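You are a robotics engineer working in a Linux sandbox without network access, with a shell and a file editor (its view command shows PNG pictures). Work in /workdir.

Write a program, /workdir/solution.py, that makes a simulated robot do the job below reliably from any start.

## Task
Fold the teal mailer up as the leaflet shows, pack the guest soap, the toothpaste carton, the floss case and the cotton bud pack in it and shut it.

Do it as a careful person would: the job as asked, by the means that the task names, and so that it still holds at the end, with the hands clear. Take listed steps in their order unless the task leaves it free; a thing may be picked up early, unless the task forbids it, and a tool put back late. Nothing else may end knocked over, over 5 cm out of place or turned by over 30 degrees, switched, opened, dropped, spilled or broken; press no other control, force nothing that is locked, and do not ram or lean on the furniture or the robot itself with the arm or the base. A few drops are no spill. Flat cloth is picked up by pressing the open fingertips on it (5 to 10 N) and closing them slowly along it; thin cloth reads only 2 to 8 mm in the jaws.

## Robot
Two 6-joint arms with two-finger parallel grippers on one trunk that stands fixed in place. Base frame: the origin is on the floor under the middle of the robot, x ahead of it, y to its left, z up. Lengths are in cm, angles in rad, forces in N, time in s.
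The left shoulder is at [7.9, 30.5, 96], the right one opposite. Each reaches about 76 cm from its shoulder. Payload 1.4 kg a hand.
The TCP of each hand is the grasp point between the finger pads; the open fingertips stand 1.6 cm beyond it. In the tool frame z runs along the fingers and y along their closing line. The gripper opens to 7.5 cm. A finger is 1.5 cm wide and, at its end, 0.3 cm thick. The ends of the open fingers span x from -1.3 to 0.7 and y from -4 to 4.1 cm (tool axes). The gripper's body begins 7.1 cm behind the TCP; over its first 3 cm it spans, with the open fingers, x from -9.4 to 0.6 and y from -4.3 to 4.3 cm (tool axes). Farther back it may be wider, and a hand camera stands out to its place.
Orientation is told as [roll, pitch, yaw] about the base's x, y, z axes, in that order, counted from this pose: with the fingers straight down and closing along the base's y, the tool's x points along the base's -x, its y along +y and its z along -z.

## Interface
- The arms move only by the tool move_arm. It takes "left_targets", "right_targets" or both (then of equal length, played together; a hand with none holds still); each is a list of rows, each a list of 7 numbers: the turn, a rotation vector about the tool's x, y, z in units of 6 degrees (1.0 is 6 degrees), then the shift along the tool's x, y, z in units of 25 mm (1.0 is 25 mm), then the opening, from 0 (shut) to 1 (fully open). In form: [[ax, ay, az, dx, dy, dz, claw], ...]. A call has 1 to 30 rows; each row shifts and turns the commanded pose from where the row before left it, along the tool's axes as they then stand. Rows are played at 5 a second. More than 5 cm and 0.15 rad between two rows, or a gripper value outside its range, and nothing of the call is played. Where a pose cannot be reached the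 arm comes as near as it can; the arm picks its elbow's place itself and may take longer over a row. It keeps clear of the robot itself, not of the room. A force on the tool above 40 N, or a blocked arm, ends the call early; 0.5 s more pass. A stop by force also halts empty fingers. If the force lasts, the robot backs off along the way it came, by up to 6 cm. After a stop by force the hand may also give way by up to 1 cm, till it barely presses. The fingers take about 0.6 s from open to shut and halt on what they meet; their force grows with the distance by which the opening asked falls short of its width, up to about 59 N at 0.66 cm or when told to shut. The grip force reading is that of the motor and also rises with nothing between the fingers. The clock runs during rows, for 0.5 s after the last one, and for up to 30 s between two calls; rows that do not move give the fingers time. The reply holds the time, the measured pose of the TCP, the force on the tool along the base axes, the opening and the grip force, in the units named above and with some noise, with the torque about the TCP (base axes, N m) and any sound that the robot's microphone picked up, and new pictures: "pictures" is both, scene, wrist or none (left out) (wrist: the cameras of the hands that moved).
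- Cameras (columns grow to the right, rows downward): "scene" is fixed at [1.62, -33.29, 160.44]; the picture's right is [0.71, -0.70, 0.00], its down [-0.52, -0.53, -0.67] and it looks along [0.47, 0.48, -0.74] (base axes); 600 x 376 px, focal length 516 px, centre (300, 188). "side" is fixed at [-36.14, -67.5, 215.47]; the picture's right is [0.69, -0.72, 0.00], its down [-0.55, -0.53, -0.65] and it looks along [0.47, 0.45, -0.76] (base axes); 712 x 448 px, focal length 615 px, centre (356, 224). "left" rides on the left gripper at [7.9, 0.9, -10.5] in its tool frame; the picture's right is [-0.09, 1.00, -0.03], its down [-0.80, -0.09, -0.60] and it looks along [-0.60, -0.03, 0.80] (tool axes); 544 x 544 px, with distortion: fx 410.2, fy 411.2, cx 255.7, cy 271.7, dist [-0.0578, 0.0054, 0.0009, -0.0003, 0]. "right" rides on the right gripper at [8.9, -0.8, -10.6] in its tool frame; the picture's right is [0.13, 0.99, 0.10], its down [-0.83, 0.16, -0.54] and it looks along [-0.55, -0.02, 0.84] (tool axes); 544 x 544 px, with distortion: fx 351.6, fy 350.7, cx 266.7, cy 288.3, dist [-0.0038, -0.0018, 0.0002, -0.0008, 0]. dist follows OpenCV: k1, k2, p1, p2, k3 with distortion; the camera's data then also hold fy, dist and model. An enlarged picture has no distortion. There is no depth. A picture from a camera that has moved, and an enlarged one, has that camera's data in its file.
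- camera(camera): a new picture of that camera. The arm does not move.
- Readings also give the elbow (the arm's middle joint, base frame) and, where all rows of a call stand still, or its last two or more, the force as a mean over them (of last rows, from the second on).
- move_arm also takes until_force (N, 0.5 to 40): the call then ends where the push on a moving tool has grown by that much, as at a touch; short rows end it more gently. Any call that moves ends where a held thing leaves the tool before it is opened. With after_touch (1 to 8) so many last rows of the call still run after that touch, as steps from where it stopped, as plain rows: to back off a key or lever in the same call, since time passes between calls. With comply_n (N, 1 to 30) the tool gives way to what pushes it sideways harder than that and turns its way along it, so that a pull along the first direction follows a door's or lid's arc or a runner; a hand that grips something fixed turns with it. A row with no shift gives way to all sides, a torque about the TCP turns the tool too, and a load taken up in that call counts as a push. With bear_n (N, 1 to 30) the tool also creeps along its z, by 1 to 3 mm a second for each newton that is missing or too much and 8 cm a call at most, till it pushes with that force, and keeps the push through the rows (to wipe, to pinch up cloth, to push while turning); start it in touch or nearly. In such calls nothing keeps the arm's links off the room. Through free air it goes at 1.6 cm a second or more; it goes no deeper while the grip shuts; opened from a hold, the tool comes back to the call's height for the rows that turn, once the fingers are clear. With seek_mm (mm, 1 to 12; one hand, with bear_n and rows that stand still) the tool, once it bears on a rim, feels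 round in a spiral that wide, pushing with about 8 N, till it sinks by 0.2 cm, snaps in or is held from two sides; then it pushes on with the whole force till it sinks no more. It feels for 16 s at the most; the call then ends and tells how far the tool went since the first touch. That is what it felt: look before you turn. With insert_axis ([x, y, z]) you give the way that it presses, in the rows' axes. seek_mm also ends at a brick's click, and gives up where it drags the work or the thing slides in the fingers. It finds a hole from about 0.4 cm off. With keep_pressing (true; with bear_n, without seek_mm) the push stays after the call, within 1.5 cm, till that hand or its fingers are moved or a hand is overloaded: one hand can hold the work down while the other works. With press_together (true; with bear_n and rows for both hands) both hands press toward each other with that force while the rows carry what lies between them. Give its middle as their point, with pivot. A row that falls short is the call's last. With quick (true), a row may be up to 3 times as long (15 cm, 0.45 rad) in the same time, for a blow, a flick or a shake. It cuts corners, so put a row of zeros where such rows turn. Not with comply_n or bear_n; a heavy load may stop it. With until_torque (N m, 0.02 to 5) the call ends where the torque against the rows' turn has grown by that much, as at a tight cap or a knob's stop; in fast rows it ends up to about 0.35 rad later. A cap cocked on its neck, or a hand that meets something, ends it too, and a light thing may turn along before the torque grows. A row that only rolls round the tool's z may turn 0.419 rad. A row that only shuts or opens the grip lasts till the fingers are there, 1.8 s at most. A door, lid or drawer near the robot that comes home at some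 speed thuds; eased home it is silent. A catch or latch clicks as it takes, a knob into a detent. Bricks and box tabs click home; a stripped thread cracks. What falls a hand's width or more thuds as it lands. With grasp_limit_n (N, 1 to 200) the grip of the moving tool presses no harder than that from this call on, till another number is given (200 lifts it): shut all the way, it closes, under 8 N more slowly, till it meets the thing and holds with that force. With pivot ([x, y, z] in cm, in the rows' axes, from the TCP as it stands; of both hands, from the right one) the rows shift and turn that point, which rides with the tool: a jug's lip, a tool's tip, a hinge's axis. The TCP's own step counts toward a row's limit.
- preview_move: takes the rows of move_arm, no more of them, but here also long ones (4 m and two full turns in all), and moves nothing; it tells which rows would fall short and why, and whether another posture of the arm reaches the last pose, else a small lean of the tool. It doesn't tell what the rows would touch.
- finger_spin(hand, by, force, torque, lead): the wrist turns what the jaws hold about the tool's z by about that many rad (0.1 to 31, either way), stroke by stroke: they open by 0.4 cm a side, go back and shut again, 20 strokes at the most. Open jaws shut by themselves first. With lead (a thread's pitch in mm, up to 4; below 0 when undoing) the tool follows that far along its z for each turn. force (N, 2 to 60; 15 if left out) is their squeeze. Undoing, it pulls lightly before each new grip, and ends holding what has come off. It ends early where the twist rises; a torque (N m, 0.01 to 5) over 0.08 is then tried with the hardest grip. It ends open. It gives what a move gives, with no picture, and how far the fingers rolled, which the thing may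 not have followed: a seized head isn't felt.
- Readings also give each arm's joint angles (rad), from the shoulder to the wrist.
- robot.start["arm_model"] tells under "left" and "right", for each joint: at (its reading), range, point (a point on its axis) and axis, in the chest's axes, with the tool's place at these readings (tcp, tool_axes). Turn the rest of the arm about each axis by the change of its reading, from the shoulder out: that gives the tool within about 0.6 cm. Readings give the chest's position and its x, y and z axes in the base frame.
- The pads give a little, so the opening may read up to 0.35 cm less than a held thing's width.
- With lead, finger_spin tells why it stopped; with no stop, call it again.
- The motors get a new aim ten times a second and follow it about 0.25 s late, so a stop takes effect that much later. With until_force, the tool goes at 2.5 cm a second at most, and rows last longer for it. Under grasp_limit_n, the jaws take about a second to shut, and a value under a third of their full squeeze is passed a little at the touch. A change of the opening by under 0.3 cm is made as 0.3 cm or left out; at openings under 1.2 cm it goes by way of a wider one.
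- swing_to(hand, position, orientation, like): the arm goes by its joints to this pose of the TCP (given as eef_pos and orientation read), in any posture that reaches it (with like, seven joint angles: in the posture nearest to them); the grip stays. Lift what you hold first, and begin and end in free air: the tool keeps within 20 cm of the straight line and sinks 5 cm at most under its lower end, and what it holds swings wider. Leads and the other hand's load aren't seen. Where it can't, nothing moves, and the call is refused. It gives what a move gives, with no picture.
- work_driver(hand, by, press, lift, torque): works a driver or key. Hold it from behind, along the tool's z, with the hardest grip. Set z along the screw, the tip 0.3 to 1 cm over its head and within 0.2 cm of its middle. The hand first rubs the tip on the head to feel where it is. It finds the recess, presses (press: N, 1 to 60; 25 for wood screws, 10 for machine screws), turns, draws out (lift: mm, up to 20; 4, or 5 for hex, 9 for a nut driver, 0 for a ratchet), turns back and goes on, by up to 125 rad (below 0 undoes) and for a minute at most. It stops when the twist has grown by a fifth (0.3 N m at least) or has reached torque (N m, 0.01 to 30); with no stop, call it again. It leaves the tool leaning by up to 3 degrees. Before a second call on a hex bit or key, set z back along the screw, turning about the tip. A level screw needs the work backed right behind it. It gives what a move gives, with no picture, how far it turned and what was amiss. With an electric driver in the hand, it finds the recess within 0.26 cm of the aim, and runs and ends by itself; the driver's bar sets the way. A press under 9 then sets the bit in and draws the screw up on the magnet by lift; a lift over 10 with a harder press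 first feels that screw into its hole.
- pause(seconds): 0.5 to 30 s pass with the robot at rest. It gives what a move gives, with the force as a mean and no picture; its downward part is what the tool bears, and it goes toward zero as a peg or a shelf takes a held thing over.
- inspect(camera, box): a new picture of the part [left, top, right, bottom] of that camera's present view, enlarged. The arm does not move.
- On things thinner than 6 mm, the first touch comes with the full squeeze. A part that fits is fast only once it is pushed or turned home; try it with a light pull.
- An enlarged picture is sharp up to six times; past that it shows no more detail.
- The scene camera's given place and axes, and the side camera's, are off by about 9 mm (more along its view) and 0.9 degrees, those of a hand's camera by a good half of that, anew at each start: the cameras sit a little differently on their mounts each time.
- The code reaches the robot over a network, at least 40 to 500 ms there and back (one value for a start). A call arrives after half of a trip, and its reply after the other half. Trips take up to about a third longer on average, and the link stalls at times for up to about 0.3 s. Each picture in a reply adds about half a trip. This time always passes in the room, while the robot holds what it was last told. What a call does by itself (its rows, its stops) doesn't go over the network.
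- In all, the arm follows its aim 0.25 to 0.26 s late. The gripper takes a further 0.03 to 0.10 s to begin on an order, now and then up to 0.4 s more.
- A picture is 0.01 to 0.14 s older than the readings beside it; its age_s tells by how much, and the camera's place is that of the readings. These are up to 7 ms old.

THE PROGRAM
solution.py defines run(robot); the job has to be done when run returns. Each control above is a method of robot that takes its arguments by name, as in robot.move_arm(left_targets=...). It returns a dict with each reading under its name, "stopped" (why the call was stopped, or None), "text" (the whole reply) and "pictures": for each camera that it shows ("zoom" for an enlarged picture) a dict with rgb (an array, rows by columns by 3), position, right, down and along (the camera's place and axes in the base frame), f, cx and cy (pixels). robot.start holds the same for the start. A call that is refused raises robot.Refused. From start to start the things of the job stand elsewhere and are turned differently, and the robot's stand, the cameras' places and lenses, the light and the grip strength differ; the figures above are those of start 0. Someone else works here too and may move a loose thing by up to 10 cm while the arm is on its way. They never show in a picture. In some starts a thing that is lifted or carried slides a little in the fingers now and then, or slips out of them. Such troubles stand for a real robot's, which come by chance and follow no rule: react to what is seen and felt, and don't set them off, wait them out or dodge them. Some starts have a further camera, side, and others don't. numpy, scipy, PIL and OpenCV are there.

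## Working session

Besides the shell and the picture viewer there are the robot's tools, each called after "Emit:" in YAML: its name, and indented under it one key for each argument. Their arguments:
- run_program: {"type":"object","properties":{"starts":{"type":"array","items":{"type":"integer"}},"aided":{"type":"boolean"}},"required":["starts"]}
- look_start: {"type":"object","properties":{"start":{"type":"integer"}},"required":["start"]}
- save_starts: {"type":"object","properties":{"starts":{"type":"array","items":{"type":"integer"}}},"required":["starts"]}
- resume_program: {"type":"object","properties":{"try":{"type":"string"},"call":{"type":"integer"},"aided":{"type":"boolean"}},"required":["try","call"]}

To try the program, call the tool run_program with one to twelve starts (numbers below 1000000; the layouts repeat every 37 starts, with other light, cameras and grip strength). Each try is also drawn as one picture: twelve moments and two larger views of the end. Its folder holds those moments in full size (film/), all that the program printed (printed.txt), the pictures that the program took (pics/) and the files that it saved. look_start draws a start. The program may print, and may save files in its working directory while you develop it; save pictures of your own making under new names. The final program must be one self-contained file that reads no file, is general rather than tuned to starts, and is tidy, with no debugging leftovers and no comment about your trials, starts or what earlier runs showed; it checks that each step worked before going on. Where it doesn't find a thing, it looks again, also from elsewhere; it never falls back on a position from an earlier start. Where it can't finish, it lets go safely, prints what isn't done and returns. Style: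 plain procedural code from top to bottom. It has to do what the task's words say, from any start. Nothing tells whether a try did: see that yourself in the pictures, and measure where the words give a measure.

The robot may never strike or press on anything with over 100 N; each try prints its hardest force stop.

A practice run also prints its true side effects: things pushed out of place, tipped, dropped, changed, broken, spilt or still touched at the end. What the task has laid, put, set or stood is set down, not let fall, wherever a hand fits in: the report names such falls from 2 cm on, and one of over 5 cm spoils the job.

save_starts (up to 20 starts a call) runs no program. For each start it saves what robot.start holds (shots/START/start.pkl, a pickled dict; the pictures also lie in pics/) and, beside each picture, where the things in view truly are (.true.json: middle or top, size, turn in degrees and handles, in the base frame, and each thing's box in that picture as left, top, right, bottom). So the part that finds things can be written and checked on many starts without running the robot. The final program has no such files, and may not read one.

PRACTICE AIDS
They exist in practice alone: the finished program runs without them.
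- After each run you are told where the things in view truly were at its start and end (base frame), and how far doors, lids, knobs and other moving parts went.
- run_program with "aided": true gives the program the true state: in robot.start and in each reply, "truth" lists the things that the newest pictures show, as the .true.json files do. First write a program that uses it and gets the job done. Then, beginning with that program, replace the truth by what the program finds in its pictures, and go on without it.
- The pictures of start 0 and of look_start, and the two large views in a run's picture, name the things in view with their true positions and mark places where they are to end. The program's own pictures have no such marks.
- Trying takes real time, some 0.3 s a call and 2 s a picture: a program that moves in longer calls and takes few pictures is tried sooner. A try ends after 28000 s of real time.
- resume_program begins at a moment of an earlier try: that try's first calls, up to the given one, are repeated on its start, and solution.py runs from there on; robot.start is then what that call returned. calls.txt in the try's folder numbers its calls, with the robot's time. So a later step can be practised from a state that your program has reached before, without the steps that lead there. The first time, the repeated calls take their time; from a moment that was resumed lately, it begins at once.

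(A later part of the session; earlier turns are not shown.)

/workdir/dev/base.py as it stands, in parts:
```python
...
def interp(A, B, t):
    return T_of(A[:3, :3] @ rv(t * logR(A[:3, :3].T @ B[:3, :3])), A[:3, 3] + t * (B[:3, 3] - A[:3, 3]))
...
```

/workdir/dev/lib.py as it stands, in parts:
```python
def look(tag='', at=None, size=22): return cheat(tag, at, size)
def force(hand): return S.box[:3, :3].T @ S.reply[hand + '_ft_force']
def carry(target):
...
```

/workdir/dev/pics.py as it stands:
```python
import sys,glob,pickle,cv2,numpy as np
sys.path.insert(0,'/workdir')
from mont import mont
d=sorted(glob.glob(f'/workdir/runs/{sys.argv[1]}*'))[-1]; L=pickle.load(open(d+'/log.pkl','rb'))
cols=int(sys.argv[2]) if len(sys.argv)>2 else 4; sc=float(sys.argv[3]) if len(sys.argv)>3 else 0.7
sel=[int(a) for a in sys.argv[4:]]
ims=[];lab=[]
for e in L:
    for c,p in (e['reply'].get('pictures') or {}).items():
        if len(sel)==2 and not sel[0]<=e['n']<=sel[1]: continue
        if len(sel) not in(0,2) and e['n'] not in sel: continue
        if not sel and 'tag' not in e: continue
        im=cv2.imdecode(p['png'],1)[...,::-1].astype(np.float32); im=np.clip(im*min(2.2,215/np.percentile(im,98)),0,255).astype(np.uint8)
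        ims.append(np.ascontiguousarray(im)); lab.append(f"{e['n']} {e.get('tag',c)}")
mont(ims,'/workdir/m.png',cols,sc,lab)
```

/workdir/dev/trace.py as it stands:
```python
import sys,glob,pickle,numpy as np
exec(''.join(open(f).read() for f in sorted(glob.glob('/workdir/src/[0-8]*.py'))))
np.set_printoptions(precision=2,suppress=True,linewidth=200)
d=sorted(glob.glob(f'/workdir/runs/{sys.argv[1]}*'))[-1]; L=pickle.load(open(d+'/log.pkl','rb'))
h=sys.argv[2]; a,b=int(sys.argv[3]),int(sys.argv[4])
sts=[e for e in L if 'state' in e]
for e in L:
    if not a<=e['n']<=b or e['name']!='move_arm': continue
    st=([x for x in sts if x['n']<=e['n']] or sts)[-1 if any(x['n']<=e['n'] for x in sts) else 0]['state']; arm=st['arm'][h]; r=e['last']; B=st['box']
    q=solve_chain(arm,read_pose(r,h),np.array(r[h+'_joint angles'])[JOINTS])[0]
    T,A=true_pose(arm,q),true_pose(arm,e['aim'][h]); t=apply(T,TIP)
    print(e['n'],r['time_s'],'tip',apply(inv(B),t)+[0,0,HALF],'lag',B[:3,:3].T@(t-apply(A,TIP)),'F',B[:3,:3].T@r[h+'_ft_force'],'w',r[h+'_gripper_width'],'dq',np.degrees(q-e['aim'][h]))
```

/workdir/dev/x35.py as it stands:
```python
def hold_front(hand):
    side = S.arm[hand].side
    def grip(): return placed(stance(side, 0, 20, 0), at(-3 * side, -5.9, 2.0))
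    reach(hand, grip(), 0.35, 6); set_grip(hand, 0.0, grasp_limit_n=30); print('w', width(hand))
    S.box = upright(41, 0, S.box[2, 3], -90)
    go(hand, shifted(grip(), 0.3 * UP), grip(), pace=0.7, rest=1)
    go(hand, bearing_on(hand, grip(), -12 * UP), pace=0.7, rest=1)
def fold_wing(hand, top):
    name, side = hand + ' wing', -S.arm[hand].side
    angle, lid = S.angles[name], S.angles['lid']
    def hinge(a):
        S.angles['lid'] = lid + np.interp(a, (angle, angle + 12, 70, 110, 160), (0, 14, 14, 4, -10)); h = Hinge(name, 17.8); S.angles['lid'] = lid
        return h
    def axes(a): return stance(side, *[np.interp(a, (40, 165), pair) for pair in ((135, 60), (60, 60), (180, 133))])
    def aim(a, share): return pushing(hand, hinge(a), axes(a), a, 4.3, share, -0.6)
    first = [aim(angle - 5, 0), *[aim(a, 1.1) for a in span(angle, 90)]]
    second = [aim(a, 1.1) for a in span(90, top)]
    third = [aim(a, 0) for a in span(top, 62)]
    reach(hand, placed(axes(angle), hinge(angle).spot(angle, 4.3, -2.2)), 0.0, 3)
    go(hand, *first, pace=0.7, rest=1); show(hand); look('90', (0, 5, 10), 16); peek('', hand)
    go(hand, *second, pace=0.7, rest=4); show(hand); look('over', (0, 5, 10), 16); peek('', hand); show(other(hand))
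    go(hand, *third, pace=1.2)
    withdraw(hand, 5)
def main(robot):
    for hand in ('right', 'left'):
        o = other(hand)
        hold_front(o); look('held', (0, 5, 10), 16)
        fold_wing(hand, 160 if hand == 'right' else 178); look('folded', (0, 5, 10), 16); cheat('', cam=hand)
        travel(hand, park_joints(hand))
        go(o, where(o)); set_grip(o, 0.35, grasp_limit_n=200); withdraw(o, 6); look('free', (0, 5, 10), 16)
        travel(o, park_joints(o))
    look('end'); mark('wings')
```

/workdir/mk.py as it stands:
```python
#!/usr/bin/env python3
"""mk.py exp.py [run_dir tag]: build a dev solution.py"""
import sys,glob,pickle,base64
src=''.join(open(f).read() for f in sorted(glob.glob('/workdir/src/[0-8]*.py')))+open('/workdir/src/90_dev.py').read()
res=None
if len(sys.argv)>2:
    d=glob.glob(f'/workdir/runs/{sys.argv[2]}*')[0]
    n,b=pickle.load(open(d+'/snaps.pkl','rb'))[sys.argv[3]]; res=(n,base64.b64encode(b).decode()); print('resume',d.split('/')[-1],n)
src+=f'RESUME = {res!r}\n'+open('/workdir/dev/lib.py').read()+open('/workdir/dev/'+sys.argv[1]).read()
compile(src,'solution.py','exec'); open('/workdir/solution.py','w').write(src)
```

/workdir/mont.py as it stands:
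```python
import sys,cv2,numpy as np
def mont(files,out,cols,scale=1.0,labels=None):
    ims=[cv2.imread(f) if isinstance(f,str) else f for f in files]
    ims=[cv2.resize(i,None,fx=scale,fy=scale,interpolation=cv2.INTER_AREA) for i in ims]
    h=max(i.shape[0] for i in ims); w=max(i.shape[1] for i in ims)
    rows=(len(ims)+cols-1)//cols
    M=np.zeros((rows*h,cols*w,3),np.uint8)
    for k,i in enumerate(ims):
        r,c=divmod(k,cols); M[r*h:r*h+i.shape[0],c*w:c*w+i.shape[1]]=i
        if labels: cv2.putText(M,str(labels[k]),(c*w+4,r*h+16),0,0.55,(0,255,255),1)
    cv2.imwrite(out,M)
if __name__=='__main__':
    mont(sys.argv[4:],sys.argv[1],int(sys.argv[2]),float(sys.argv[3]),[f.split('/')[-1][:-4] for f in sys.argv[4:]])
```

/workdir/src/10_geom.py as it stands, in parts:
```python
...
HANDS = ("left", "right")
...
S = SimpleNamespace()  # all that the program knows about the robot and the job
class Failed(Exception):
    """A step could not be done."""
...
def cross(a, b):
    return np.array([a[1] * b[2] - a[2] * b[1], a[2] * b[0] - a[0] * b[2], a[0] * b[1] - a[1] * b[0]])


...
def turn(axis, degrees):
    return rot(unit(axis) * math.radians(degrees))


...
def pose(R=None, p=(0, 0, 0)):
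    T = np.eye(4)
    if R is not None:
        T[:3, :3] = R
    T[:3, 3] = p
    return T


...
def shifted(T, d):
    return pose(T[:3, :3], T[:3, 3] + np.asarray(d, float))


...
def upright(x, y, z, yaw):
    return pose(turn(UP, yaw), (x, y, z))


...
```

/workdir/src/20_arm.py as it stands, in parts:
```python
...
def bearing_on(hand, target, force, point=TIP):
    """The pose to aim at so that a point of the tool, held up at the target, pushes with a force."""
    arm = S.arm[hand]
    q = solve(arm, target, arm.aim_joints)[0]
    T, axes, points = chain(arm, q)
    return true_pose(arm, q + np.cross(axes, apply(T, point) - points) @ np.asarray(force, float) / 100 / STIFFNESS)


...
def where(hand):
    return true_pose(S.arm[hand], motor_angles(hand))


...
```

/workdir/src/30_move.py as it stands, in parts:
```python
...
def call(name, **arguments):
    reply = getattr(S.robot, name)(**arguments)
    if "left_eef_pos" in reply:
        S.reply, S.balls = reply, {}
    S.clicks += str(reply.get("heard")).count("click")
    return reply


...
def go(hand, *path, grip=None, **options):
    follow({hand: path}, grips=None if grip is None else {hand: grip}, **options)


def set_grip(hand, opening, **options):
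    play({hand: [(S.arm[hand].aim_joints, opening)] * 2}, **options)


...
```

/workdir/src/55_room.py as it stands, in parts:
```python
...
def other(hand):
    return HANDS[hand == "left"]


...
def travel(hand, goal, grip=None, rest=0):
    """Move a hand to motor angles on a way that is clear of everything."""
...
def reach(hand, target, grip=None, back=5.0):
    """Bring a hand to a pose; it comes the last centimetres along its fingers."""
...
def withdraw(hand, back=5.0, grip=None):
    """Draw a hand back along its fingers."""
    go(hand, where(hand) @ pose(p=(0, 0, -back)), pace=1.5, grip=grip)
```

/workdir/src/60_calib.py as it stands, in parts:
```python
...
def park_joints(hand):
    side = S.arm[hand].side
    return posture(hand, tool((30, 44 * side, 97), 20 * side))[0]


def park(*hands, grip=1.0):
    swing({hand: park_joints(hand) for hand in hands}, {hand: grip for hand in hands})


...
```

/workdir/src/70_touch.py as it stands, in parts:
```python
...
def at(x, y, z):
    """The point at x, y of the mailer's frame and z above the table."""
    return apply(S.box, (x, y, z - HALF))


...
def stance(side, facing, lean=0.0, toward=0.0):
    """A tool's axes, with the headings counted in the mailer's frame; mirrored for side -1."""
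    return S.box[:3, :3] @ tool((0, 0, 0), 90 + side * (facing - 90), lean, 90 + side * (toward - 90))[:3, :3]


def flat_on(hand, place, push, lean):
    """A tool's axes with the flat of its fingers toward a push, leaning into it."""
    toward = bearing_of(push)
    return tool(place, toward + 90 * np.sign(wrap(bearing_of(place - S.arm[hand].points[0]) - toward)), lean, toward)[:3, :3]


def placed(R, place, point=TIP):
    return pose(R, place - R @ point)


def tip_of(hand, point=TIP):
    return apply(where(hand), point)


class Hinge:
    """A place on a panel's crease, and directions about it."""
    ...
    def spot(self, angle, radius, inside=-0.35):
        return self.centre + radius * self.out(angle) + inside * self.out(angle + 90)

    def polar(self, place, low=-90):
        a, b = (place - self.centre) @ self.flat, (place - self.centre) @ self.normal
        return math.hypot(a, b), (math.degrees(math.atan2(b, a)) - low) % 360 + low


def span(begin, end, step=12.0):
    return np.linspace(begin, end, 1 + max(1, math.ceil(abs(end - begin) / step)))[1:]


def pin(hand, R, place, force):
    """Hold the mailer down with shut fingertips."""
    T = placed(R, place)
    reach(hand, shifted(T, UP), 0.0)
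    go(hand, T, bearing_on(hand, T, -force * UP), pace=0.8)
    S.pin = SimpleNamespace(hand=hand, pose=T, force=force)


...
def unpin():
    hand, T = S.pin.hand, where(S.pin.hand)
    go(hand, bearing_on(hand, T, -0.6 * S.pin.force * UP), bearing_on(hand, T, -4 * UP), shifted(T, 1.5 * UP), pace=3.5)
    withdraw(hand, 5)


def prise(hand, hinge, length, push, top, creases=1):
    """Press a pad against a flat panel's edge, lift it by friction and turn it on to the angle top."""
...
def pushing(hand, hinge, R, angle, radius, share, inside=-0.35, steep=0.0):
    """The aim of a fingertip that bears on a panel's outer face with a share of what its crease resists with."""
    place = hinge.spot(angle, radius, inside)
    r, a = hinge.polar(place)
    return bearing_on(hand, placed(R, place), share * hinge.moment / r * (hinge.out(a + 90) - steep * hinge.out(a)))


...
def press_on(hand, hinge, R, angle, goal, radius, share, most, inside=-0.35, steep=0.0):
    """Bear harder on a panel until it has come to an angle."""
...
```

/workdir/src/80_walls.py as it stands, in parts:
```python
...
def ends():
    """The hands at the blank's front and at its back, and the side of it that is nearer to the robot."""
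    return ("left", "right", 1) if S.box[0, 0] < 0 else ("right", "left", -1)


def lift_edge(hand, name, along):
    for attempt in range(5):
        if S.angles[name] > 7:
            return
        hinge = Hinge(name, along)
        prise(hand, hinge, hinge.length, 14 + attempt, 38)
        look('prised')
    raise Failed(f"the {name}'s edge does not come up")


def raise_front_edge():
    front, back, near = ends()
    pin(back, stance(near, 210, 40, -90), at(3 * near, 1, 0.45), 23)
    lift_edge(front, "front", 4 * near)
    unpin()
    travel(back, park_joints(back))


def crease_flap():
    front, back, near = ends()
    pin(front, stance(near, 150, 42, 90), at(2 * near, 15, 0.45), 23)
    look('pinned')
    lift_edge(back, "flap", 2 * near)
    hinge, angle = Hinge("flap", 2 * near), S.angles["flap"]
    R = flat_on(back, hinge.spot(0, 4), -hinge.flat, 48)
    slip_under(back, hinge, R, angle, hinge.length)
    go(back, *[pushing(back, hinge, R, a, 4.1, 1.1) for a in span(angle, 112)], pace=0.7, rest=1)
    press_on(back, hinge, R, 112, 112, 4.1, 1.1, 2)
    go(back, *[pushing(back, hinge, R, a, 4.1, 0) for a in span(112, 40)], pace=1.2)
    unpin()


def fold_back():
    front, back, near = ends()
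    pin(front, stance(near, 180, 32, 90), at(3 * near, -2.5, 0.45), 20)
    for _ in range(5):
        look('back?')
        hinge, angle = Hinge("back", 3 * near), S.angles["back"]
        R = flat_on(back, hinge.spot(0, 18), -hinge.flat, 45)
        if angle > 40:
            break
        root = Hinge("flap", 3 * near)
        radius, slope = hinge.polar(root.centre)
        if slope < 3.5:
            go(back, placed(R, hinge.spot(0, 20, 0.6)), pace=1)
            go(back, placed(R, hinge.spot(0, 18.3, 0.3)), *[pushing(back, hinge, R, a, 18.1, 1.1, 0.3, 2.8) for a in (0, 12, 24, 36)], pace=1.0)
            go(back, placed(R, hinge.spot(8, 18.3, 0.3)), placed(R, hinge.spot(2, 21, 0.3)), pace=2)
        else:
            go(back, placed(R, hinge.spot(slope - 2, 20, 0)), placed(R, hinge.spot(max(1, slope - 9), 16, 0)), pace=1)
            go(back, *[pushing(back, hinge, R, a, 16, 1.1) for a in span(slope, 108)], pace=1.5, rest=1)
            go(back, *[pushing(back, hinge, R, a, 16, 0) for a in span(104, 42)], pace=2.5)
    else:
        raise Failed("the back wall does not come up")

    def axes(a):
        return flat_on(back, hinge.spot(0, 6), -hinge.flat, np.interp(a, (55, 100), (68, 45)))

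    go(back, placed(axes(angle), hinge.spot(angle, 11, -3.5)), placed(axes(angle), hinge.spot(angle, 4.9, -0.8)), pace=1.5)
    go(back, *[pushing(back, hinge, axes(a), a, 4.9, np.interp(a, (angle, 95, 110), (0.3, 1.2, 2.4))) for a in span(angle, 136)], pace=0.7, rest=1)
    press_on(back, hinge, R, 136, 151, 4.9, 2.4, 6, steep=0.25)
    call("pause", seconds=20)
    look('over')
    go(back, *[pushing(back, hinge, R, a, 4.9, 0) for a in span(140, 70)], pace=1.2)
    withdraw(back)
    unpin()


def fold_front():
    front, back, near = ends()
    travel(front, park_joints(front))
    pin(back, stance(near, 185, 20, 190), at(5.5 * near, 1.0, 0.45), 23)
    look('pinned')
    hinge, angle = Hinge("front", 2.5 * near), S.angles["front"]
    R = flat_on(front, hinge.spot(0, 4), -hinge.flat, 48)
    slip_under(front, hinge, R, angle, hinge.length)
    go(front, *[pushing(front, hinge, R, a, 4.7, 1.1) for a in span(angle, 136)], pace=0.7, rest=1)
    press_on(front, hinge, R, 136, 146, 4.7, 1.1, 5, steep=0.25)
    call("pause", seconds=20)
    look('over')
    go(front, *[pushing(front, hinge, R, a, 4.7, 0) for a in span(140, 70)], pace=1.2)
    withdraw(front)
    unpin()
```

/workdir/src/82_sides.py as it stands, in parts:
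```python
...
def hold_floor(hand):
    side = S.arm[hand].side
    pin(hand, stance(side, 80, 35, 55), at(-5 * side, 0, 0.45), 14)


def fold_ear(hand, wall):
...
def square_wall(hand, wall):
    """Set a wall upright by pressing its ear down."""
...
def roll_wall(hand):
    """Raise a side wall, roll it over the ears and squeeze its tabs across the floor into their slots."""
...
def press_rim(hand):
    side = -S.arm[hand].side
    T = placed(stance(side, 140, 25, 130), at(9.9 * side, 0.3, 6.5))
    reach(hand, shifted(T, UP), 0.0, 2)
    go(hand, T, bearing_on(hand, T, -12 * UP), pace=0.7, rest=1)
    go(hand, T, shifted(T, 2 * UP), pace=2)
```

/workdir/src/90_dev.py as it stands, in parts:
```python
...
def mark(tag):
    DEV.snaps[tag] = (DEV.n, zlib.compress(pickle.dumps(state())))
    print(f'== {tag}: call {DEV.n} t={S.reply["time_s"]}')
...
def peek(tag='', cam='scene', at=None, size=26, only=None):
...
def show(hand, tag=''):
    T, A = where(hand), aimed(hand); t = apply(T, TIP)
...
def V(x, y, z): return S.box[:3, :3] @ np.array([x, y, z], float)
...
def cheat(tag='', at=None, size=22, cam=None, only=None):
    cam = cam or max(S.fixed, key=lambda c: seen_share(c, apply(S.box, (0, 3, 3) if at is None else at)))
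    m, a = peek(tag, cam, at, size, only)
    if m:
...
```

```bash
cd /workdir; python3 - <<'E'
s=open('dev/x35.py').read().split('def main')[0]
s=s.replace("; show(hand); look('90', (0, 5, 10), 16); peek('', hand)","").replace("; show(hand); look('over', (0, 5, 10), 16); peek('', hand); show(other(hand))","; cheat('over', cam=hand)")
s=s.replace("(angle, angle + 12, 70, 110, 160), (0, 14, 14, 4, -10))","(0, 12, 60, 90, 150), (0, 12, 12, 4, -11))")
open('dev/x36.py','w').write(s+'''
def main(robot):
    hand, o = 'right', 'left'
    hold_front(o); look('held', (0, 5, 10), 16)
    fold_wing(hand, 178); cheat('', cam=hand)
    go(o, where(o)); set_grip(o, 0.35, grasp_limit_n=200); withdraw(o, 6); look('free', (0, 5, 10), 16)
    mark('free')
    pin(o, stance(1, 90, 52, 0), at(-10.0, 0, 6.45), 15); look('pinned', (0, 0, 8), 16); show(o); mark('pinned')
    way = [(S.angles['lid'], 52), (-12, 68), (0, 82), (15, 95), (30, 102), (45, 109), (54, 114), (62, 112), (70, 106)]
    def aim(th, ph, share, inside=-0.5):
        keep = dict(S.angles); S.angles.update(lid=th, flap=ph); h = Hinge('flap', 0); S.angles = keep
        R = stance(1, *[np.interp(th + ph, (60, 160), p) for p in zip((160, 50, 175), (180, 55, 105))])
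        return bearing_on(hand, placed(R, h.spot(ph, 3.6, inside)), -share * h.moment / 3.6 / math.sin(math.radians(ph)) * h.flat)
    reach(hand, aim(*way[0], 0, -2), 0.0, 3); go(hand, aim(*way[0], 0), pace=0.7)
    for w in way[1:]:
        go(hand, aim(*w, 1.1), pace=0.7, rest=1); look(str(w), (0, 0, 8), 16); cheat('', cam=hand); h = Hinge('flap', 0); print('   r', np.round(h.polar(tip_of(hand)), 1), force(hand))
    mark('tucked')
    go(hand, where(hand), shifted(where(hand), V(0, -2.5, 1)), pace=0.5); look('released', (0, 0, 8), 16); cheat('', cam=hand)
    call('pause', seconds=10); cheat('', cam=hand); mark('released')
''')
E
./mk.py x36.py 054 wings
```

```text
resume 054_start12 466
```

Emit:
resume_program:
  try: "054_start12"
  call: 466
  aided: true

```text
start 12: the program ran to its end; ended at 909 s after 54 calls; force stops 0; side effects: kit box flap is still touched; kit box left roll is still touched; picture: runs/055_start12/film.png
truly, at the start (base frame, cm): teal mailer middle [43.4, -0.2, 73.6], turned -156.0 degrees; guest soap middle [31.8, -34.0, 74.5], turned 145.0 degrees; teal mailer inside top [43.6, -0.6, 73.8], turned -156.0 degrees; toothpaste carton middle [44.9, 27.2, 74.5], turned 177.0 degrees; floss case middle [40.2, -30.4, 74.3], turned -172.0 degrees; cotton bud pack middle [28.5, 38.1, 74.4], turned 172.0 degrees; teal mailer right front ear middle [28.3, 2.8, 73.6], turned to -0.0 degrees (shut 90.0, open 0.0); teal mailer front wall middle [39.8, 8.0, 73.6], turned to 0.0 degrees (shut 90.0, open 0.0); teal mailer right back ear middle [35.4, -13.3, 73.6], turned to 0.0 degrees (shut 90.0, open 0.0); teal mailer right wall top middle [28.0, -6.9, 73.6], turned to 0.0 degrees (shut 90.0, open 0.0); teal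 mailer right outer wall middle [31.1, -5.6, 73.6], turned to -0.0 degrees (shut 90.0, open 0.0); teal mailer right inner wall middle [25.0, -8.3, 73.6], turned to 0.0 degrees (shut 90.0, open 0.0); teal mailer right lid wing middle [40.1, -21.1, 73.6], turned to 0.0 degrees (shut 90.0, open 0.0); teal mailer back wall middle [47.0, -8.4, 73.6], turned to -0.0 degrees (shut 90.0, open 0.0); teal mailer left front ear middle [51.4, 13.0, 73.6], turned to -0.0 degrees (shut 90.0, open 0.0); teal mailer lid middle [50.5, -16.4, 73.6], turned to -0.0 degrees (shut 90.0, open 0.0)
truly, at the end (base frame, cm): teal mailer middle [40.6, 0.1, 73.6], turned -90.0 degrees; guest soap middle [31.8, -34.0, 74.5], turned 145.0 degrees; teal mailer inside top [41.0, 0.1, 73.8], turned -90.0 degrees; toothpaste carton middle [45.0, 26.8, 74.5], turned 177.0 degrees; floss case middle [40.2, -30.3, 74.3], turned -173.0 degrees; cotton bud pack middle [28.5, 38.1, 74.4], turned 172.0 degrees; teal mailer left wall top middle [40.5, 10.1, 79.8], turned to 80.4 degrees (shut 90.0, open 0.0); teal mailer tuck flap middle [33.2, 0.1, 80.8], turned to 54.7 degrees (shut 90.0, open 0.0); teal mailer left lid wing middle [40.1, 9.2, 79.0], turned to 93.9 degrees (shut 90.0, open 0.0); teal mailer left outer wall middle [40.5, 10.5, 76.7], turned to 89.8 degrees (shut 90.0, open 0.0); teal mailer left inner wall middle [40.5, 9.8, 76.8], turned to 98.8 degrees (shut 90.0, open 0.0); teal mailer front wall middle [34.7, 0.1, 76.7], turned to 89.9 degrees (shut 90.0, open 0.0); teal mailer lid middle [40.8, 0.1, 81.2], turned to 74.4 degrees (shut 90.0, open 0.0); teal mailer right lid wing middle [40.2, -8.8, 79.0], turned to 95.6 degrees (shut 90.0, open 0.0); teal mailer right front ear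 middle [37.4, -9.9, 76.6], turned to 89.5 degrees (shut 90.0, open 0.0); teal mailer right wall top middle [40.7, -9.9, 79.8], turned to 80.9 degrees (shut 90.0, open 0.0)
truly, parts that move: teal mailer right front ear turns from 90 (shut) to 0 (open) degrees: -0 at the start, -0 to 89.5 on the way, 89.5 at the end; teal mailer front wall turns from 90 (shut) to 0 (open) degrees: 0 at the start, 0 to 90.5 on the way, 89.9 at the end; teal mailer right back ear turns from 90 (shut) to 0 (open) degrees: 0 at the start, 0 to 0 on the way, 0 at the end; teal mailer right wall top turns from 90 (shut) to 0 (open) degrees: 0 at the start, 0 to 80.9 on the way, 80.9 at the end; teal mailer right outer wall turns from 90 (shut) to 0 (open) degrees: -0 at the start, -0 to 89.6 on the way, 89.6 at the end; teal mailer right inner wall turns from 90 (shut) to 0 (open) degrees: 0 at the start, 0 to 98.3 on the way, 98.3 at the end; teal mailer right lid wing turns from 90 (shut) to 0 (open) degrees: 0 at the start, 0 to 172 on the way, 95.6 at the end; teal mailer back wall turns from 90 (shut) to 0 (open) degrees: -0 at the start, -0 to 91.3 on the way, 91.3 at the end
w 0.24
[472] held ([40.6, 0.2, 73.6], -89.0, 0) 
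[477] over ([40.6, 0.2, 73.6], -89.0, 0) back=87.9 lid=-36.8 Rwing=172.0
[480]  ([40.6, 0.2, 73.6], -89.0, 0) back=89.0 Rwing=95.8
[484] free ([40.6, 0.2, 73.6], -89.0, 0) 
== free: call 484 t=865.8
[488] pinned ([40.6, 0.2, 73.6], -89.0, 0) 
    l tip [-10.26   0.32   6.39] lag [2.91 1.2  6.07] [-12.42  -0.54   0.31] F [-0.02 -1.   16.4 ] w 0.0
== pinned: call 488 t=874.1
[493] (-12, 68) ([40.6, 0.1, 73.6], -89.0, 0) back=91.3 lid=3.9
[494]  ([40.6, 0.1, 73.6], -89.0, 0) 
   r [  0.5 -40.2] [0.02 1.1  1.  ]
[496] (0, 82) ([40.6, 0.1, 73.6], -89.0, 0) lid=26.6
[497]  ([40.6, 0.1, 73.6], -89.0, 0) 
   r [  1.  214.2] [-0.68  1.31  0.3 ]
[499] (15, 95) ([40.6, 0.1, 73.6], -90.0, 0) lid=42.3
[500]  ([40.6, 0.1, 73.6], -90.0, 0) 
   r [  1.  215.6] [-0.2  2.5 -0.1]
[502] (30, 102) ([40.6, 0.1, 73.6], -90.0, 0) lid=53.1
[503]  ([40.6, 0.1, 73.6], -90.0, 0) 
   r [  0.7 226. ] [0.  2.1 1.9]
[505] (45, 109) ([40.6, 0.1, 73.6], -90.0, 0) lid=65.2
[506]  ([40.6, 0.1, 73.6], -90.0, 0) 
   r [  0.8 214.7] [0.8 0.5 1.8]
[508] (54, 114) ([40.6, 0.1, 73.6], -90.0, 0) lid=72.3
[509]  ([40.6, 0.1, 73.6], -90.0, 0) 
   r [  1.1 207. ] [1.8 0.7 2.6]
[511] (62, 112) ([40.6, 0.1, 73.6], -90.0, 0) lid=77.8
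[512]  ([40.6, 0.1, 73.6], -90.0, 0) 
   r [  1.4 202.6] [ 1.1 -0.   3.2]
[514] (70, 106) ([40.6, 0.1, 73.6], -90.0, 0) lid=84.0
[515]  ([40.6, 0.1, 73.6], -90.0, 0) 
   r [  1.3 204.3] [0.  0.3 1.9]
== tucked: call 515 t=895.9
[517] released ([40.6, 0.1, 73.6], -90.0, 0) lid=74.4
[518]  ([40.6, 0.1, 73.6], -90.0, 0) 
[520]  ([40.6, 0.1, 73.6], -90.0, 0) 
== released: call 520 t=909.2
```

```bash
cd /workdir; python3 - <<'E'
s=open('src/80_walls.py').read()
s=s.replace("for a in span(angle, 112)], pace=0.7, rest=1)\n    press_on(back, hinge, R, 112, 112, 4.1, 1.1, 2)\n    go(back, *[pushing(back, hinge, R, a, 4.1, 0) for a in span(112, 40)], pace=1.2)",
"for a in span(angle, 132)], pace=0.7, rest=1)\n    press_on(back, hinge, R, 132, 134, 4.1, 1.1, 4, steep=0.2)\n    look('over')\n    go(back, *[pushing(back, hinge, R, a, 4.1, 0) for a in span(130, 50)], pace=1.2)")
s=s.replace("press_on(front, hinge, R, 136, 146,","press_on(front, hinge, R, 136, 150,")
open('src/80_walls.py','w').write(s)
s=open('dev/x36.py').read().split('def main')[0]
open('dev/x37.py','w').write(s+'''
def main(robot):
    park(*HANDS); look('A')
    raise_front_edge(); crease_flap(); look('flap'); mark('flap')
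    fold_back(); fold_front(); look('front'); mark('front')
    for h in HANDS: travel(h, park_joints(h))
    carry(upright(41.5, 0, S.box[2, 3], -90))
    for h in HANDS: travel(h, park_joints(h))
    look('C'); mark('C')
    for hand in ('right', 'left'):
        hold_floor(other(hand)); look('pinned')
        for wall in ('back', 'front'):
            fold_ear(hand, wall); look(wall); cheat('', cam=hand)
        travel(hand, park_joints(hand))
        if hand == 'right': unpin(); travel(other(hand), park_joints(other(hand)))
    look('ears'); mark('ears')
    for hand in ('left', 'right'):
        if hand == 'right': hold_floor(other(hand)); look('pinned')
        for wall in ('back', 'front'):
            if S.angles[wall] < 85: square_wall(hand, wall); look('squared')
        prise(hand, Hinge(hand + ' rim', 0), 6.74, 10, 36, 2); look('prised'); cheat('', cam=hand)
        roll_wall(hand); look('out'); press_rim(hand); look('pressed')
        travel(hand, park_joints(hand)); unpin(); travel(other(hand), park_joints(other(hand))); look('end'); mark(hand + 'side')
    for hand in ('right', 'left'):
        o = other(hand)
        hold_front(o); look('held', (0, 5, 10), 16)
        fold_wing(hand, 178); cheat('', cam=hand)
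        travel(hand, park_joints(hand))
        go(o, where(o)); set_grip(o, 0.35, grasp_limit_n=200); withdraw(o, 6); look('free', (0, 5, 10), 16)
        travel(o, park_joints(o))
    look('end'); mark('wings')
''')
E
./mk.py x37.py 018 A
```

```text
resume 018_start12 68
```

Emit:
resume_program:
  try: "018_start12"
  call: 68
  aided: true

```text
start 12: the program ran to its end; ended at 265 s after 85 calls; force stops 0; side effects: kit box is still touched; kit box flap is still touched; picture: runs/056_start12/film.png
truly, at the start (base frame, cm): teal mailer middle [43.4, -0.2, 73.6], turned -156.0 degrees; guest soap middle [31.8, -34.0, 74.5], turned 145.0 degrees; teal mailer inside top [43.6, -0.6, 73.8], turned -156.0 degrees; toothpaste carton middle [44.9, 27.2, 74.5], turned 177.0 degrees; floss case middle [40.2, -30.4, 74.3], turned -172.0 degrees; cotton bud pack middle [28.5, 38.1, 74.4], turned 172.0 degrees; teal mailer right front ear middle [28.3, 2.8, 73.6], turned to -0.0 degrees (shut 90.0, open 0.0); teal mailer front wall middle [39.8, 8.0, 73.6], turned to 0.0 degrees (shut 90.0, open 0.0); teal mailer right back ear middle [35.4, -13.3, 73.6], turned to 0.0 degrees (shut 90.0, open 0.0); teal mailer right wall top middle [28.0, -6.9, 73.6], turned to 0.0 degrees (shut 90.0, open 0.0); teal mailer right outer wall middle [31.1, -5.6, 73.6], turned to -0.0 degrees (shut 90.0, open 0.0); teal mailer right inner wall middle [25.0, -8.3, 73.6], turned to 0.0 degrees (shut 90.0, open 0.0); teal mailer right lid wing middle [40.1, -21.1, 73.6], turned to 0.0 degrees (shut 90.0, open 0.0); teal mailer back wall middle [47.0, -8.4, 73.6], turned to -0.0 degrees (shut 90.0, open 0.0); teal mailer left front ear middle [51.4,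 13.0, 73.6], turned to -0.0 degrees (shut 90.0, open 0.0); teal mailer lid middle [50.5, -16.4, 73.6], turned to -0.0 degrees (shut 90.0, open 0.0)
truly, at the end (base frame, cm): teal mailer middle [40.5, 6.6, 73.6], turned -174.0 degrees; guest soap middle [31.8, -34.0, 74.5], turned 145.0 degrees; teal mailer inside top [40.5, 6.2, 73.8], turned -174.0 degrees; toothpaste carton middle [44.9, 27.2, 74.5], turned 177.0 degrees; floss case middle [40.2, -30.4, 74.3], turned -172.0 degrees; cotton bud pack middle [28.5, 38.1, 74.4], turned 172.0 degrees; teal mailer tuck flap middle [43.0, -19.2, 74.9], turned to 27.8 degrees (shut 90.0, open 0.0); teal mailer front wall middle [39.7, 15.4, 74.1], turned to 8.2 degrees (shut 90.0, open 0.0); teal mailer lid middle [42.2, -11.1, 73.6], turned to -0.2 degrees (shut 90.0, open 0.0); teal mailer right outer wall middle [27.2, 5.3, 73.6], turned to 0.0 degrees (shut 90.0, open 0.0); teal mailer right front ear middle [27.1, 14.1, 74.0], turned to 0.0 degrees (shut 90.0, open 0.0); teal mailer back wall middle [41.4, -2.4, 73.6], turned to 0.1 degrees (shut 90.0, open 0.0); teal mailer right lid wing middle [30.8, -12.3, 73.6], turned to 0.1 degrees (shut 90.0, open 0.0); teal mailer right wall top middle [23.8, 5.0, 73.6], turned to -0.0 degrees (shut 90.0, open 0.0); teal mailer right back ear middle [28.8, -3.4, 73.6], turned to 0.0 degrees (shut 90.0, open 0.0); teal mailer left front ear middle [52.2, 16.5, 74.0], turned to 0.0 degrees (shut 90.0, open 0.0)
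truly, parts that move: teal mailer right front ear turns from 90 (shut) to 0 (open) degrees: -0 at the start, -0 to -0 on the way, 0 at the end; teal mailer front wall turns from 90 (shut) to 0 (open) degrees: 0 at the start, 0 to 26.3 on the way, 8.2 at the end; teal mailer right back ear turns from 90 (shut) to 0 (open) degrees: 0 at the start, 0 to 0 on the way, 0 at the end; teal mailer right wall top turns from 90 (shut) to 0 (open) degrees: 0 at the start, 0 to 0 on the way, -0 at the end; teal mailer right outer wall turns from 90 (shut) to 0 (open) degrees: -0 at the start, -0 to -0 on the way, 0 at the end; teal mailer right inner wall turns from 90 (shut) to 0 (open) degrees: 0 at the start, 0 to 0 on the way, -0 at the end; teal mailer right lid wing turns from 90 (shut) to 0 (open) degrees: 0 at the start, 0 to 0.1 on the way, 0.1 at the end; teal mailer back wall turns from 90 (shut) to 0 (open) degrees: -0 at the start, -0 to 0.1 on the way, 0.1 at the end
[70] A ([40.5, 6.6, 73.6], -174.0, 0) 
 2/5.8 4/5.8 6/5.8 9/5.8 12/5.8 14/5.8 16/5.8 17/5.8 19/5.8 20/5.8 26/5.9 29/5.9 98/4.4   prise 2.0
[93] prised ([40.5, 6.6, 73.6], -174.0, 0) front=8.2
[100] pinned ([40.5, 6.6, 73.6], -174.0, 0) 
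 3/5.0 6/5.1 8/5.0 11/5.0 14/5.0 16/5.1 16/5.1 18/5.1 20/5.1 26/5.1 31/5.1 110/3.8   prise 1.4
[119] prised ([40.5, 6.6, 73.6], -174.0, 0) flap=8.0
   press 1.1 130 3.8
   press 1.3 132 3.8
   press 1.5 134 3.8
[126] over ([40.5, 6.6, 73.6], -174.0, 0) flap=132.9
[130] flap ([40.5, 6.6, 73.6], -174.0, 0) flap=72.0
== flap: call 130 t=224.1
[134] back? ([40.5, 6.6, 73.6], -174.0, 0) 
[138] back? ([40.5, 6.6, 73.6], -174.0, 0) flap=29.7
[142] back? ([40.5, 6.6, 73.6], -174.0, 0) flap=28.9
[146] back? ([40.5, 6.6, 73.6], -174.0, 0) flap=27.9
[150] back? ([40.5, 6.6, 73.6], -174.0, 0) 
Traceback (most recent call last):
  File "solution.py", line 1205, in run
    main(robot)
    ~~~~^^^^^^^
  File "solution.py", line 1284, in main
    fold_back(); fold_front(); look('front'); mark('front')
    ~~~~~~~~~^^
  File "solution.py", line 1032, in fold_back
    raise Failed("the back wall does not come up")
<run_path>.Failed: the back wall does not come up
```

```bash
cd /workdir; python3 dev/trace.py 056 right 126 138; python3 dev/pics.py 056 3 0.6 126 142
```

```text
127 220.9 tip [ 2.09 26.26  3.29] lag [ 0.08 -0.09  0.23] F [ 1.8  -1.09  1.1 ] w 0.0 dq [ 0.07 -0.54  0.48 -0.07 -0.18 -0.16]
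128 222.7 tip [ 2.09 26.27  3.3 ] lag [ 0.08 -0.08  0.24] F [ 1.25 -0.53  0.6 ] w 0.0 dq [ 0.04 -0.61  0.6  -0.21 -0.19 -0.03]
129 224.1 tip [ 2.08 26.27  3.3 ] lag [ 0.07 -0.08  0.24] F [ 1.08 -0.21 -1.4 ] w 0.0 dq [ 0.04 -0.6   0.56 -0.19 -0.19 -0.03]
131 226.0 tip [ 2.09 26.25  3.3 ] lag [ 0.08 -0.1   0.24] F [ 0.77 -0.28  0.8 ] w 0.0 dq [ 0.08 -0.59  0.55 -0.16 -0.19 -0.06]
132 227.4 tip [ 2.08 26.27  3.3 ] lag [ 0.07 -0.08  0.24] F [0.65 0.43 1.1 ] w 0.0 dq [ 0.04 -0.6   0.56 -0.19 -0.19 -0.03]
133 230.4 tip [ 2.08 26.27  3.3 ] lag [ 0.07 -0.08  0.24] F [ 1.49 -0.16  0.5 ] w 0.0 dq [ 0.04 -0.6   0.56 -0.19 -0.19 -0.03]
135 231.7 tip [ 3.04 25.9   0.9 ] lag [0.04 0.   0.15] F [0.27 0.68 0.4 ] w 0.0 dq [-0.08 -0.41  0.43 -0.21 -0.17 -0.05]
136 235.5 tip [ 3.53 19.68 10.75] lag [ 0.28  0.24 -0.47] F [ 0.09 -0.11 -1.3 ] w 0.0 dq [-0.21  0.11  0.83 -0.49  0.49 -0.14]
137 237.5 tip [ 3.16 26.12  1.98] lag [ 0.15 -0.76  0.8 ] F [ 0.74 -2.49  2.5 ] w 0.0 dq [ 0.56 -0.98  0.7   0.34 -1.57  0.44]
```

View /workdir/m.png

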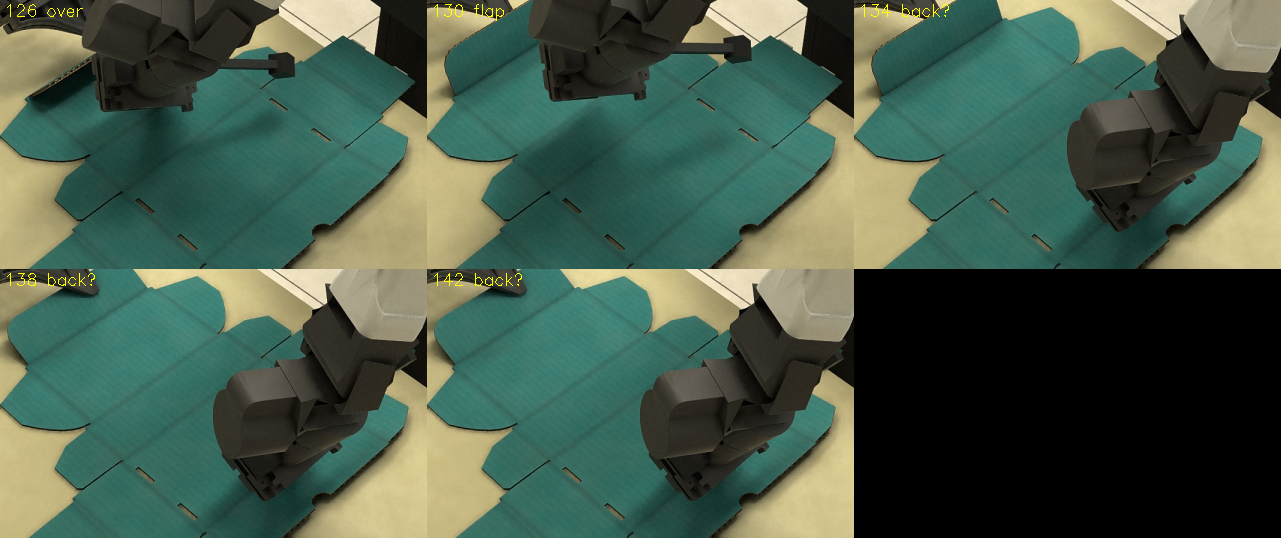

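```bash
cd /workdir; python3 - <<'E'
s=open('src/80_walls.py').read()
a=s.index("def fold_back"); b=s.index("    def axes(a):")
s=s[:a]+'''def fold_back():
    front, back, near = ends()
    pin(front, stance(near, 180, 32, 90), at(3 * near, -2.5, 0.45), 20)
    for _ in range(5):
        look('back?')
        hinge, angle = Hinge("back", 3 * near), S.angles["back"]
        R = flat_on(back, hinge.spot(0, 18), -hinge.flat, 45)
        if angle > 40:
            break
        root = Hinge("flap", 3 * near)
        slope = hinge.polar(root.centre)[1]
        if slope < 7:
            T = placed(flat_on(back, root.centre, -hinge.flat, 90 - S.angles["flap"] - slope), root.spot(S.angles["flap"], 2.0, 0))
            way = [swung(hinge, a) @ T for a in np.linspace(0, 40, 6)]
            reach(back, T, 0.4)
            set_grip(back, 0.0, grasp_limit_n=20)
            go(back, *way, pace=1.5, rest=2)
            go(back, *way[-2:1:-1], pace=1.5)
            set_grip(back, 0.4, grasp_limit_n=200)
            withdraw(back, 6)
        else:
            reach(back, placed(R, hinge.spot(slope - 6, 19.5, 0)), 0.0, 2)
            go(back, placed(R, hinge.spot(max(1, slope - 9), 16, 0)), pace=1)
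            go(back, *[pushing(back, hinge, R, a, 16, 1.1) for a in span(slope, 108)], pace=1.5, rest=1)
            go(back, *[pushing(back, hinge, R, a, 16, 0) for a in span(104, 42)], pace=2.5)
    else:
        raise Failed("the back wall does not come up")

'''+s[b:]
s=s.replace("prise(hand, hinge, hinge.length, 14 + attempt, 38)","prise(hand, hinge, hinge.length, 14 + attempt, 27)").replace("S.angles[name] > 7","S.angles[name] > 5.5")
open('src/80_walls.py','w').write(s)
s=open('src/70_touch.py').read()
s=s.replace("def span(",'''def swung(hinge, angle):
    return pose(p=hinge.centre) @ pose(turn(cross(hinge.flat, hinge.normal), angle)) @ pose(p=-hinge.centre)


def span(''')
open('src/70_touch.py','w').write(s)
s=open('dev/x37.py').read()
s=s.replace("""    park(*HANDS); look('A')
    raise_front_edge(); crease_flap(); look('flap'); mark('flap')
""","")
open('dev/x38.py','w').write(s)
E
./mk.py x38.py 056 flap
```

```text
resume 056_start12 130
```

Emit:
resume_program:
  try: "056_start12"
  call: 130
  aided: true

```text
start 12: the program ran to its end; ended at 460 s after 99 calls; force stops 1, the hardest at 74 N; side effects: none; picture: runs/057_start12/film.png
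truly, at the start (base frame, cm): teal mailer middle [43.4, -0.2, 73.6], turned -156.0 degrees; guest soap middle [31.8, -34.0, 74.5], turned 145.0 degrees; teal mailer inside top [43.6, -0.6, 73.8], turned -156.0 degrees; toothpaste carton middle [44.9, 27.2, 74.5], turned 177.0 degrees; floss case middle [40.2, -30.4, 74.3], turned -172.0 degrees; cotton bud pack middle [28.5, 38.1, 74.4], turned 172.0 degrees; teal mailer right front ear middle [28.3, 2.8, 73.6], turned to -0.0 degrees (shut 90.0, open 0.0); teal mailer front wall middle [39.8, 8.0, 73.6], turned to 0.0 degrees (shut 90.0, open 0.0); teal mailer right back ear middle [35.4, -13.3, 73.6], turned to 0.0 degrees (shut 90.0, open 0.0); teal mailer right wall top middle [28.0, -6.9, 73.6], turned to 0.0 degrees (shut 90.0, open 0.0); teal mailer right outer wall middle [31.1, -5.6, 73.6], turned to -0.0 degrees (shut 90.0, open 0.0); teal mailer right inner wall middle [25.0, -8.3, 73.6], turned to 0.0 degrees (shut 90.0, open 0.0); teal mailer right lid wing middle [40.1, -21.1, 73.6], turned to 0.0 degrees (shut 90.0, open 0.0); teal mailer back wall middle [47.0, -8.4, 73.6], turned to -0.0 degrees (shut 90.0, open 0.0); teal mailer left front ear middle [51.4, 13.0, 73.6], turned to -0.0 degrees (shut 90.0, open 0.0); teal mailer lid middle [50.5, -16.4, 73.6], turned to -0.0 degrees (shut 90.0, open 0.0)
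truly, at the end (base frame, cm): teal mailer middle [41.2, -0.1, 73.6], turned -91.0 degrees; guest soap middle [31.8, -34.0, 74.5], turned 145.0 degrees; teal mailer inside top [41.6, -0.1, 73.8], turned -91.0 degrees; toothpaste carton middle [45.0, 28.3, 74.5], turned 179.0 degrees; floss case middle [40.2, -30.4, 74.3], turned -172.0 degrees; cotton bud pack middle [28.5, 38.1, 74.4], turned 172.0 degrees; teal mailer right front ear middle [32.3, -12.5, 74.6], turned to -1.5 degrees (shut 90.0, open 0.0); teal mailer left outer wall middle [41.5, 13.3, 73.6], turned to 0.1 degrees (shut 90.0, open 0.0); teal mailer back wall middle [47.6, -0.2, 76.7], turned to 80.6 degrees (shut 90.0, open 0.0); teal mailer right wall top middle [40.9, -16.8, 73.6], turned to -0.0 degrees (shut 90.0, open 0.0); teal mailer front wall middle [32.5, 0.1, 74.7], turned to 20.2 degrees (shut 90.0, open 0.0); teal mailer right inner wall middle [40.8, -20.2, 73.6], turned to -0.0 degrees (shut 90.0, open 0.0); teal mailer right outer wall middle [41.0, -13.5, 73.6], turned to 0.0 degrees (shut 90.0, open 0.0); teal mailer left back ear middle [49.4, 11.9, 76.3], turned to -34.9 degrees (shut 90.0, open 0.0); teal mailer left front ear middle [32.9, 12.7, 74.6], turned to -0.1 degrees (shut 90.0, open 0.0); teal mailer left wall top middle [41.6, 16.7, 73.6], turned to -0.1 degrees (shut 90.0, open 0.0)
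truly, parts that move: teal mailer right front ear turns from 90 (shut) to 0 (open) degrees: -0 at the start, -1.5 to -0 on the way, -1.5 at the end; teal mailer front wall turns from 90 (shut) to 0 (open) degrees: 0 at the start, 0 to 48.9 on the way, 20.2 at the end; teal mailer right back ear turns from 90 (shut) to 0 (open) degrees: 0 at the start, -69.3 to 157.3 on the way, 82.7 at the end; teal mailer right wall top turns from 90 (shut) to 0 (open) degrees: 0 at the start, 0 to 0 on the way, -0 at the end; teal mailer right outer wall turns from 90 (shut) to 0 (open) degrees: -0 at the start, -0 to 0.8 on the way, 0 at the end; teal mailer right inner wall turns from 90 (shut) to 0 (open) degrees: 0 at the start, 0 to 0 on the way, -0 at the end; teal mailer right lid wing turns from 90 (shut) to 0 (open) degrees: 0 at the start, 0 to 0.1 on the way, 0.1 at the end; teal mailer back wall turns from 90 (shut) to 0 (open) degrees: -0 at the start, -0 to 158.2 on the way, 80.6 at the end
 -175.0, 0) back=158.2 flap=60.3 LbackE=-69.3 lid=-52.5 RbackE=-69.3
[167] pinned ([36.2, 15.3, 73.6], 179.0, 0) back=104.6 flap=76.1 LbackE=-39.0 lid=-22.8 RbackE=-39.0
   press 1.1 112 2.7
   press 1.7 112 2.7
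   press 2.3 113 2.6
   press 2.9 111 2.4
   press 3.5 104 1.8
   press 4.1 73 0.9
   press 4.7 37 0.9
   press 5 37 0.9
[180] over ([36.5, 11.3, 73.9], -176.0, 2) back=119.6 front=24.1 lid=-20.9 Router=0.7
[185] front ([36.2, 14.9, 73.6], -174.0, 0) back=104.3 flap=72.7 lid=-22.9
== front: call 185 t=360.5
   option left 1 0.9
w 0.0
[195] carried ([38.9, 10.7, 73.6], -175.0, 0) back=80.4 flap=64.8 LbackE=-34.9 lid=-26.6 RbackE=-34.9
   option left 1 0.8
w 0.24
[204] carried ([40.8, 2.0, 73.6], -107.0, 0) back=82.5 flap=62.8
   option left 1 0.30000000000000004
   option left -1 1.0
w 0.24
[212] carried ([41.1, 0.0, 73.6], -91.0, 0) back=84.2 lid=-28.0
[215] C ([41.1, 0.0, 73.6], -91.0, 0) 
== C: call 215 t=428.9
[219] pinned ([41.1, 0.0, 73.6], -91.0, 0) 
[226] back ([41.1, 0.0, 73.6], -91.0, 0) back=80.6 RbackE=82.7
[227]  ([41.1, 0.0, 73.6], -91.0, 0) 
  !! 229 stopped in row 3 (right hand): the force on the tool passed its limit at 74 N (the readings are from after the stop); the commanded pose is now the measured one []
Traceback (most recent call last):
  File "solution.py", line 1215, in run
    main(robot)
    ~~~~^^^^^^^
  File "solution.py", line 1300, in main
    fold_ear(hand, wall); look(wall); cheat('', cam=hand)
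    ~~~~~~~~^^^^^^^^^^^^
  File "solution.py", line 1093, in fold_ear
    reach(hand, placed(axes(angle), hinge.spot(angle, 4.5, -2.0)), 0.0, 4)
    ~~~~~^^^^^^^^^^^^^^^^^^^^^^^^^^^^^^^^^^^^^^^^^^^^^^^^^^^^^^^^^^^^^^^^^
  File "solution.py", line 583, in reach
    go(hand, target, pace=1.5)
    ~~^^^^^^^^^^^^^^^^^^^^^^^^
  File "solution.py", line 293, in go
    follow({hand: path}, grips=None if grip is None else {hand: grip}, **options)
    ~~~~~~^^^^^^^^^^^^^^^^^^^^^^^^^^^^^^^^^^^^^^^^^^^^^^^^^^^^^^^^^^^^^^^^^^^^^^^
  File "solution.py", line 289, in follow
    play({hand: track + track[-1:] * rest for hand, track in tracks.items()}, **options)
    ~~~~^^^^^^^^^^^^^^^^^^^^^^^^^^^^^^^^^^^^^^^^^^^^^^^^^^^^^^^^^^^^^^^^^^^^^^^^^^^^^^^^
  File "solution.py", line 262, in play
    raise Failed("a move was cut short: " + trouble)
<run_path>.Failed: a move was cut short: stopped in row 3 (right hand): the force on the tool passed its limit at 74 N (the readings are from after the stop); the commanded pose is now the measured one
```

```bash
cd /workdir; head -24 runs/057*/printed.txt; python3 dev/pics.py 057 3 0.6 130 170; python3 dev/trace.py 057 left 149 162 | cut -c1-110
```

```text
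[134] back? ([40.5, 6.6, 73.6], -174.0, 0) 
[142] back? ([40.5, 6.6, 73.6], -174.0, 0) back=9.6
[148] back? ([40.5, 6.6, 73.6], -174.0, 0) back=44.5
   press 2.4 133 5.6
   press 3.0 136 5.4
   press 3.6 139 5.4
   press 4.2 141 5.4
   press 4.8 146 5.3
   press 5.1 149 5.2
   press 5.3 152 5.2
[158] over ([40.5, 6.6, 73.6], -175.0, 0) back=158.2 flap=60.3 LbackE=-69.3 lid=-52.5 RbackE=-69.3
[167] pinned ([36.2, 15.3, 73.6], 179.0, 0) back=104.6 flap=76.1 LbackE=-39.0 lid=-22.8 RbackE=-39.0
   press 1.1 112 2.7
   press 1.7 112 2.7
   press 2.3 113 2.6
   press 2.9 111 2.4
   press 3.5 104 1.8
   press 4.1 73 0.9
   press 4.7 37 0.9
   press 5 37 0.9
[180] over ([36.5, 11.3, 73.9], -176.0, 2) back=119.6 front=24.1 lid=-20.9 Router=0.7
[185] front ([36.2, 14.9, 73.6], -174.0, 0) back=104.3 flap=72.7 lid=-22.9
== front: call 185 t=360.5
   option left 1 0.9
149 261.0 tip [ 3.04 -2.97  0.27] lag [-1.77  4.43  5.38] F [ 1.66 -0.48 19.9 ] w 0.0 dq [ -0.13  -5.11  -2.15
150 266.6 tip [ 3.03 -2.98  0.27] lag [-1.78  4.42  5.38] F [ 1.26 -2.34 19.1 ] w 0.0 dq [ -0.15  -5.1   -2.17
151 268.2 tip [ 3.03 -2.98  0.26] lag [-1.78  4.42  5.37] F [ 1.67 -2.29 20.9 ] w 0.0 dq [ -0.15  -5.08  -2.17
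152 269.4 tip [ 3.03 -2.97  0.26] lag [-1.78  4.43  5.37] F [ 2.28 -1.25 19.3 ] w 0.0 dq [ -0.13  -5.08  -2.18
153 270.6 tip [ 3.03 -2.98  0.26] lag [-1.78  4.42  5.37] F [ 0.49 -2.97 21.6 ] w 0.0 dq [ -0.15  -5.08  -2.17
154 271.7 tip [ 3.03 -2.98  0.26] lag [-1.78  4.42  5.37] F [ 2.59 -2.18 19.8 ] w 0.0 dq [ -0.15  -5.08  -2.17
155 273.1 tip [ 3.03 -2.98  0.26] lag [-1.78  4.42  5.37] F [ 1.   -1.01 21.4 ] w 0.0 dq [ -0.15  -5.08  -2.17
156 274.3 tip [ 3.02 -2.98  0.26] lag [-1.79  4.42  5.37] F [ 2.23 -1.74 20.8 ] w 0.0 dq [ -0.15  -5.07  -2.2 
159 298.3 tip [ 3.03 -2.97  0.27] lag [-1.78  4.43  5.38] F [ 1.76 -2.4  21.6 ] w 0.0 dq [ -0.13  -5.1   -2.18
160 299.7 tip [ 3.03 -2.97  0.27] lag [-1.78  4.43  5.38] F [ 0.97 -2.21 22.1 ] w 0.0 dq [ -0.13  -5.1   -2.18
161 300.9 tip [ 3.24 -2.79  1.63] lag [ 0.23  0.18 -0.15] F [-1.16  0.42 -0.8 ] w 0.0 dq [-0.    0.43  0.21 -0
162 302.3 tip [ 3.15 -5.37  5.67] lag [-0.05  0.03 -0.23] F [-1.88  1.2  -0.1 ] w 0.0 dq [ 0.18  0.16  0.19 -0
```

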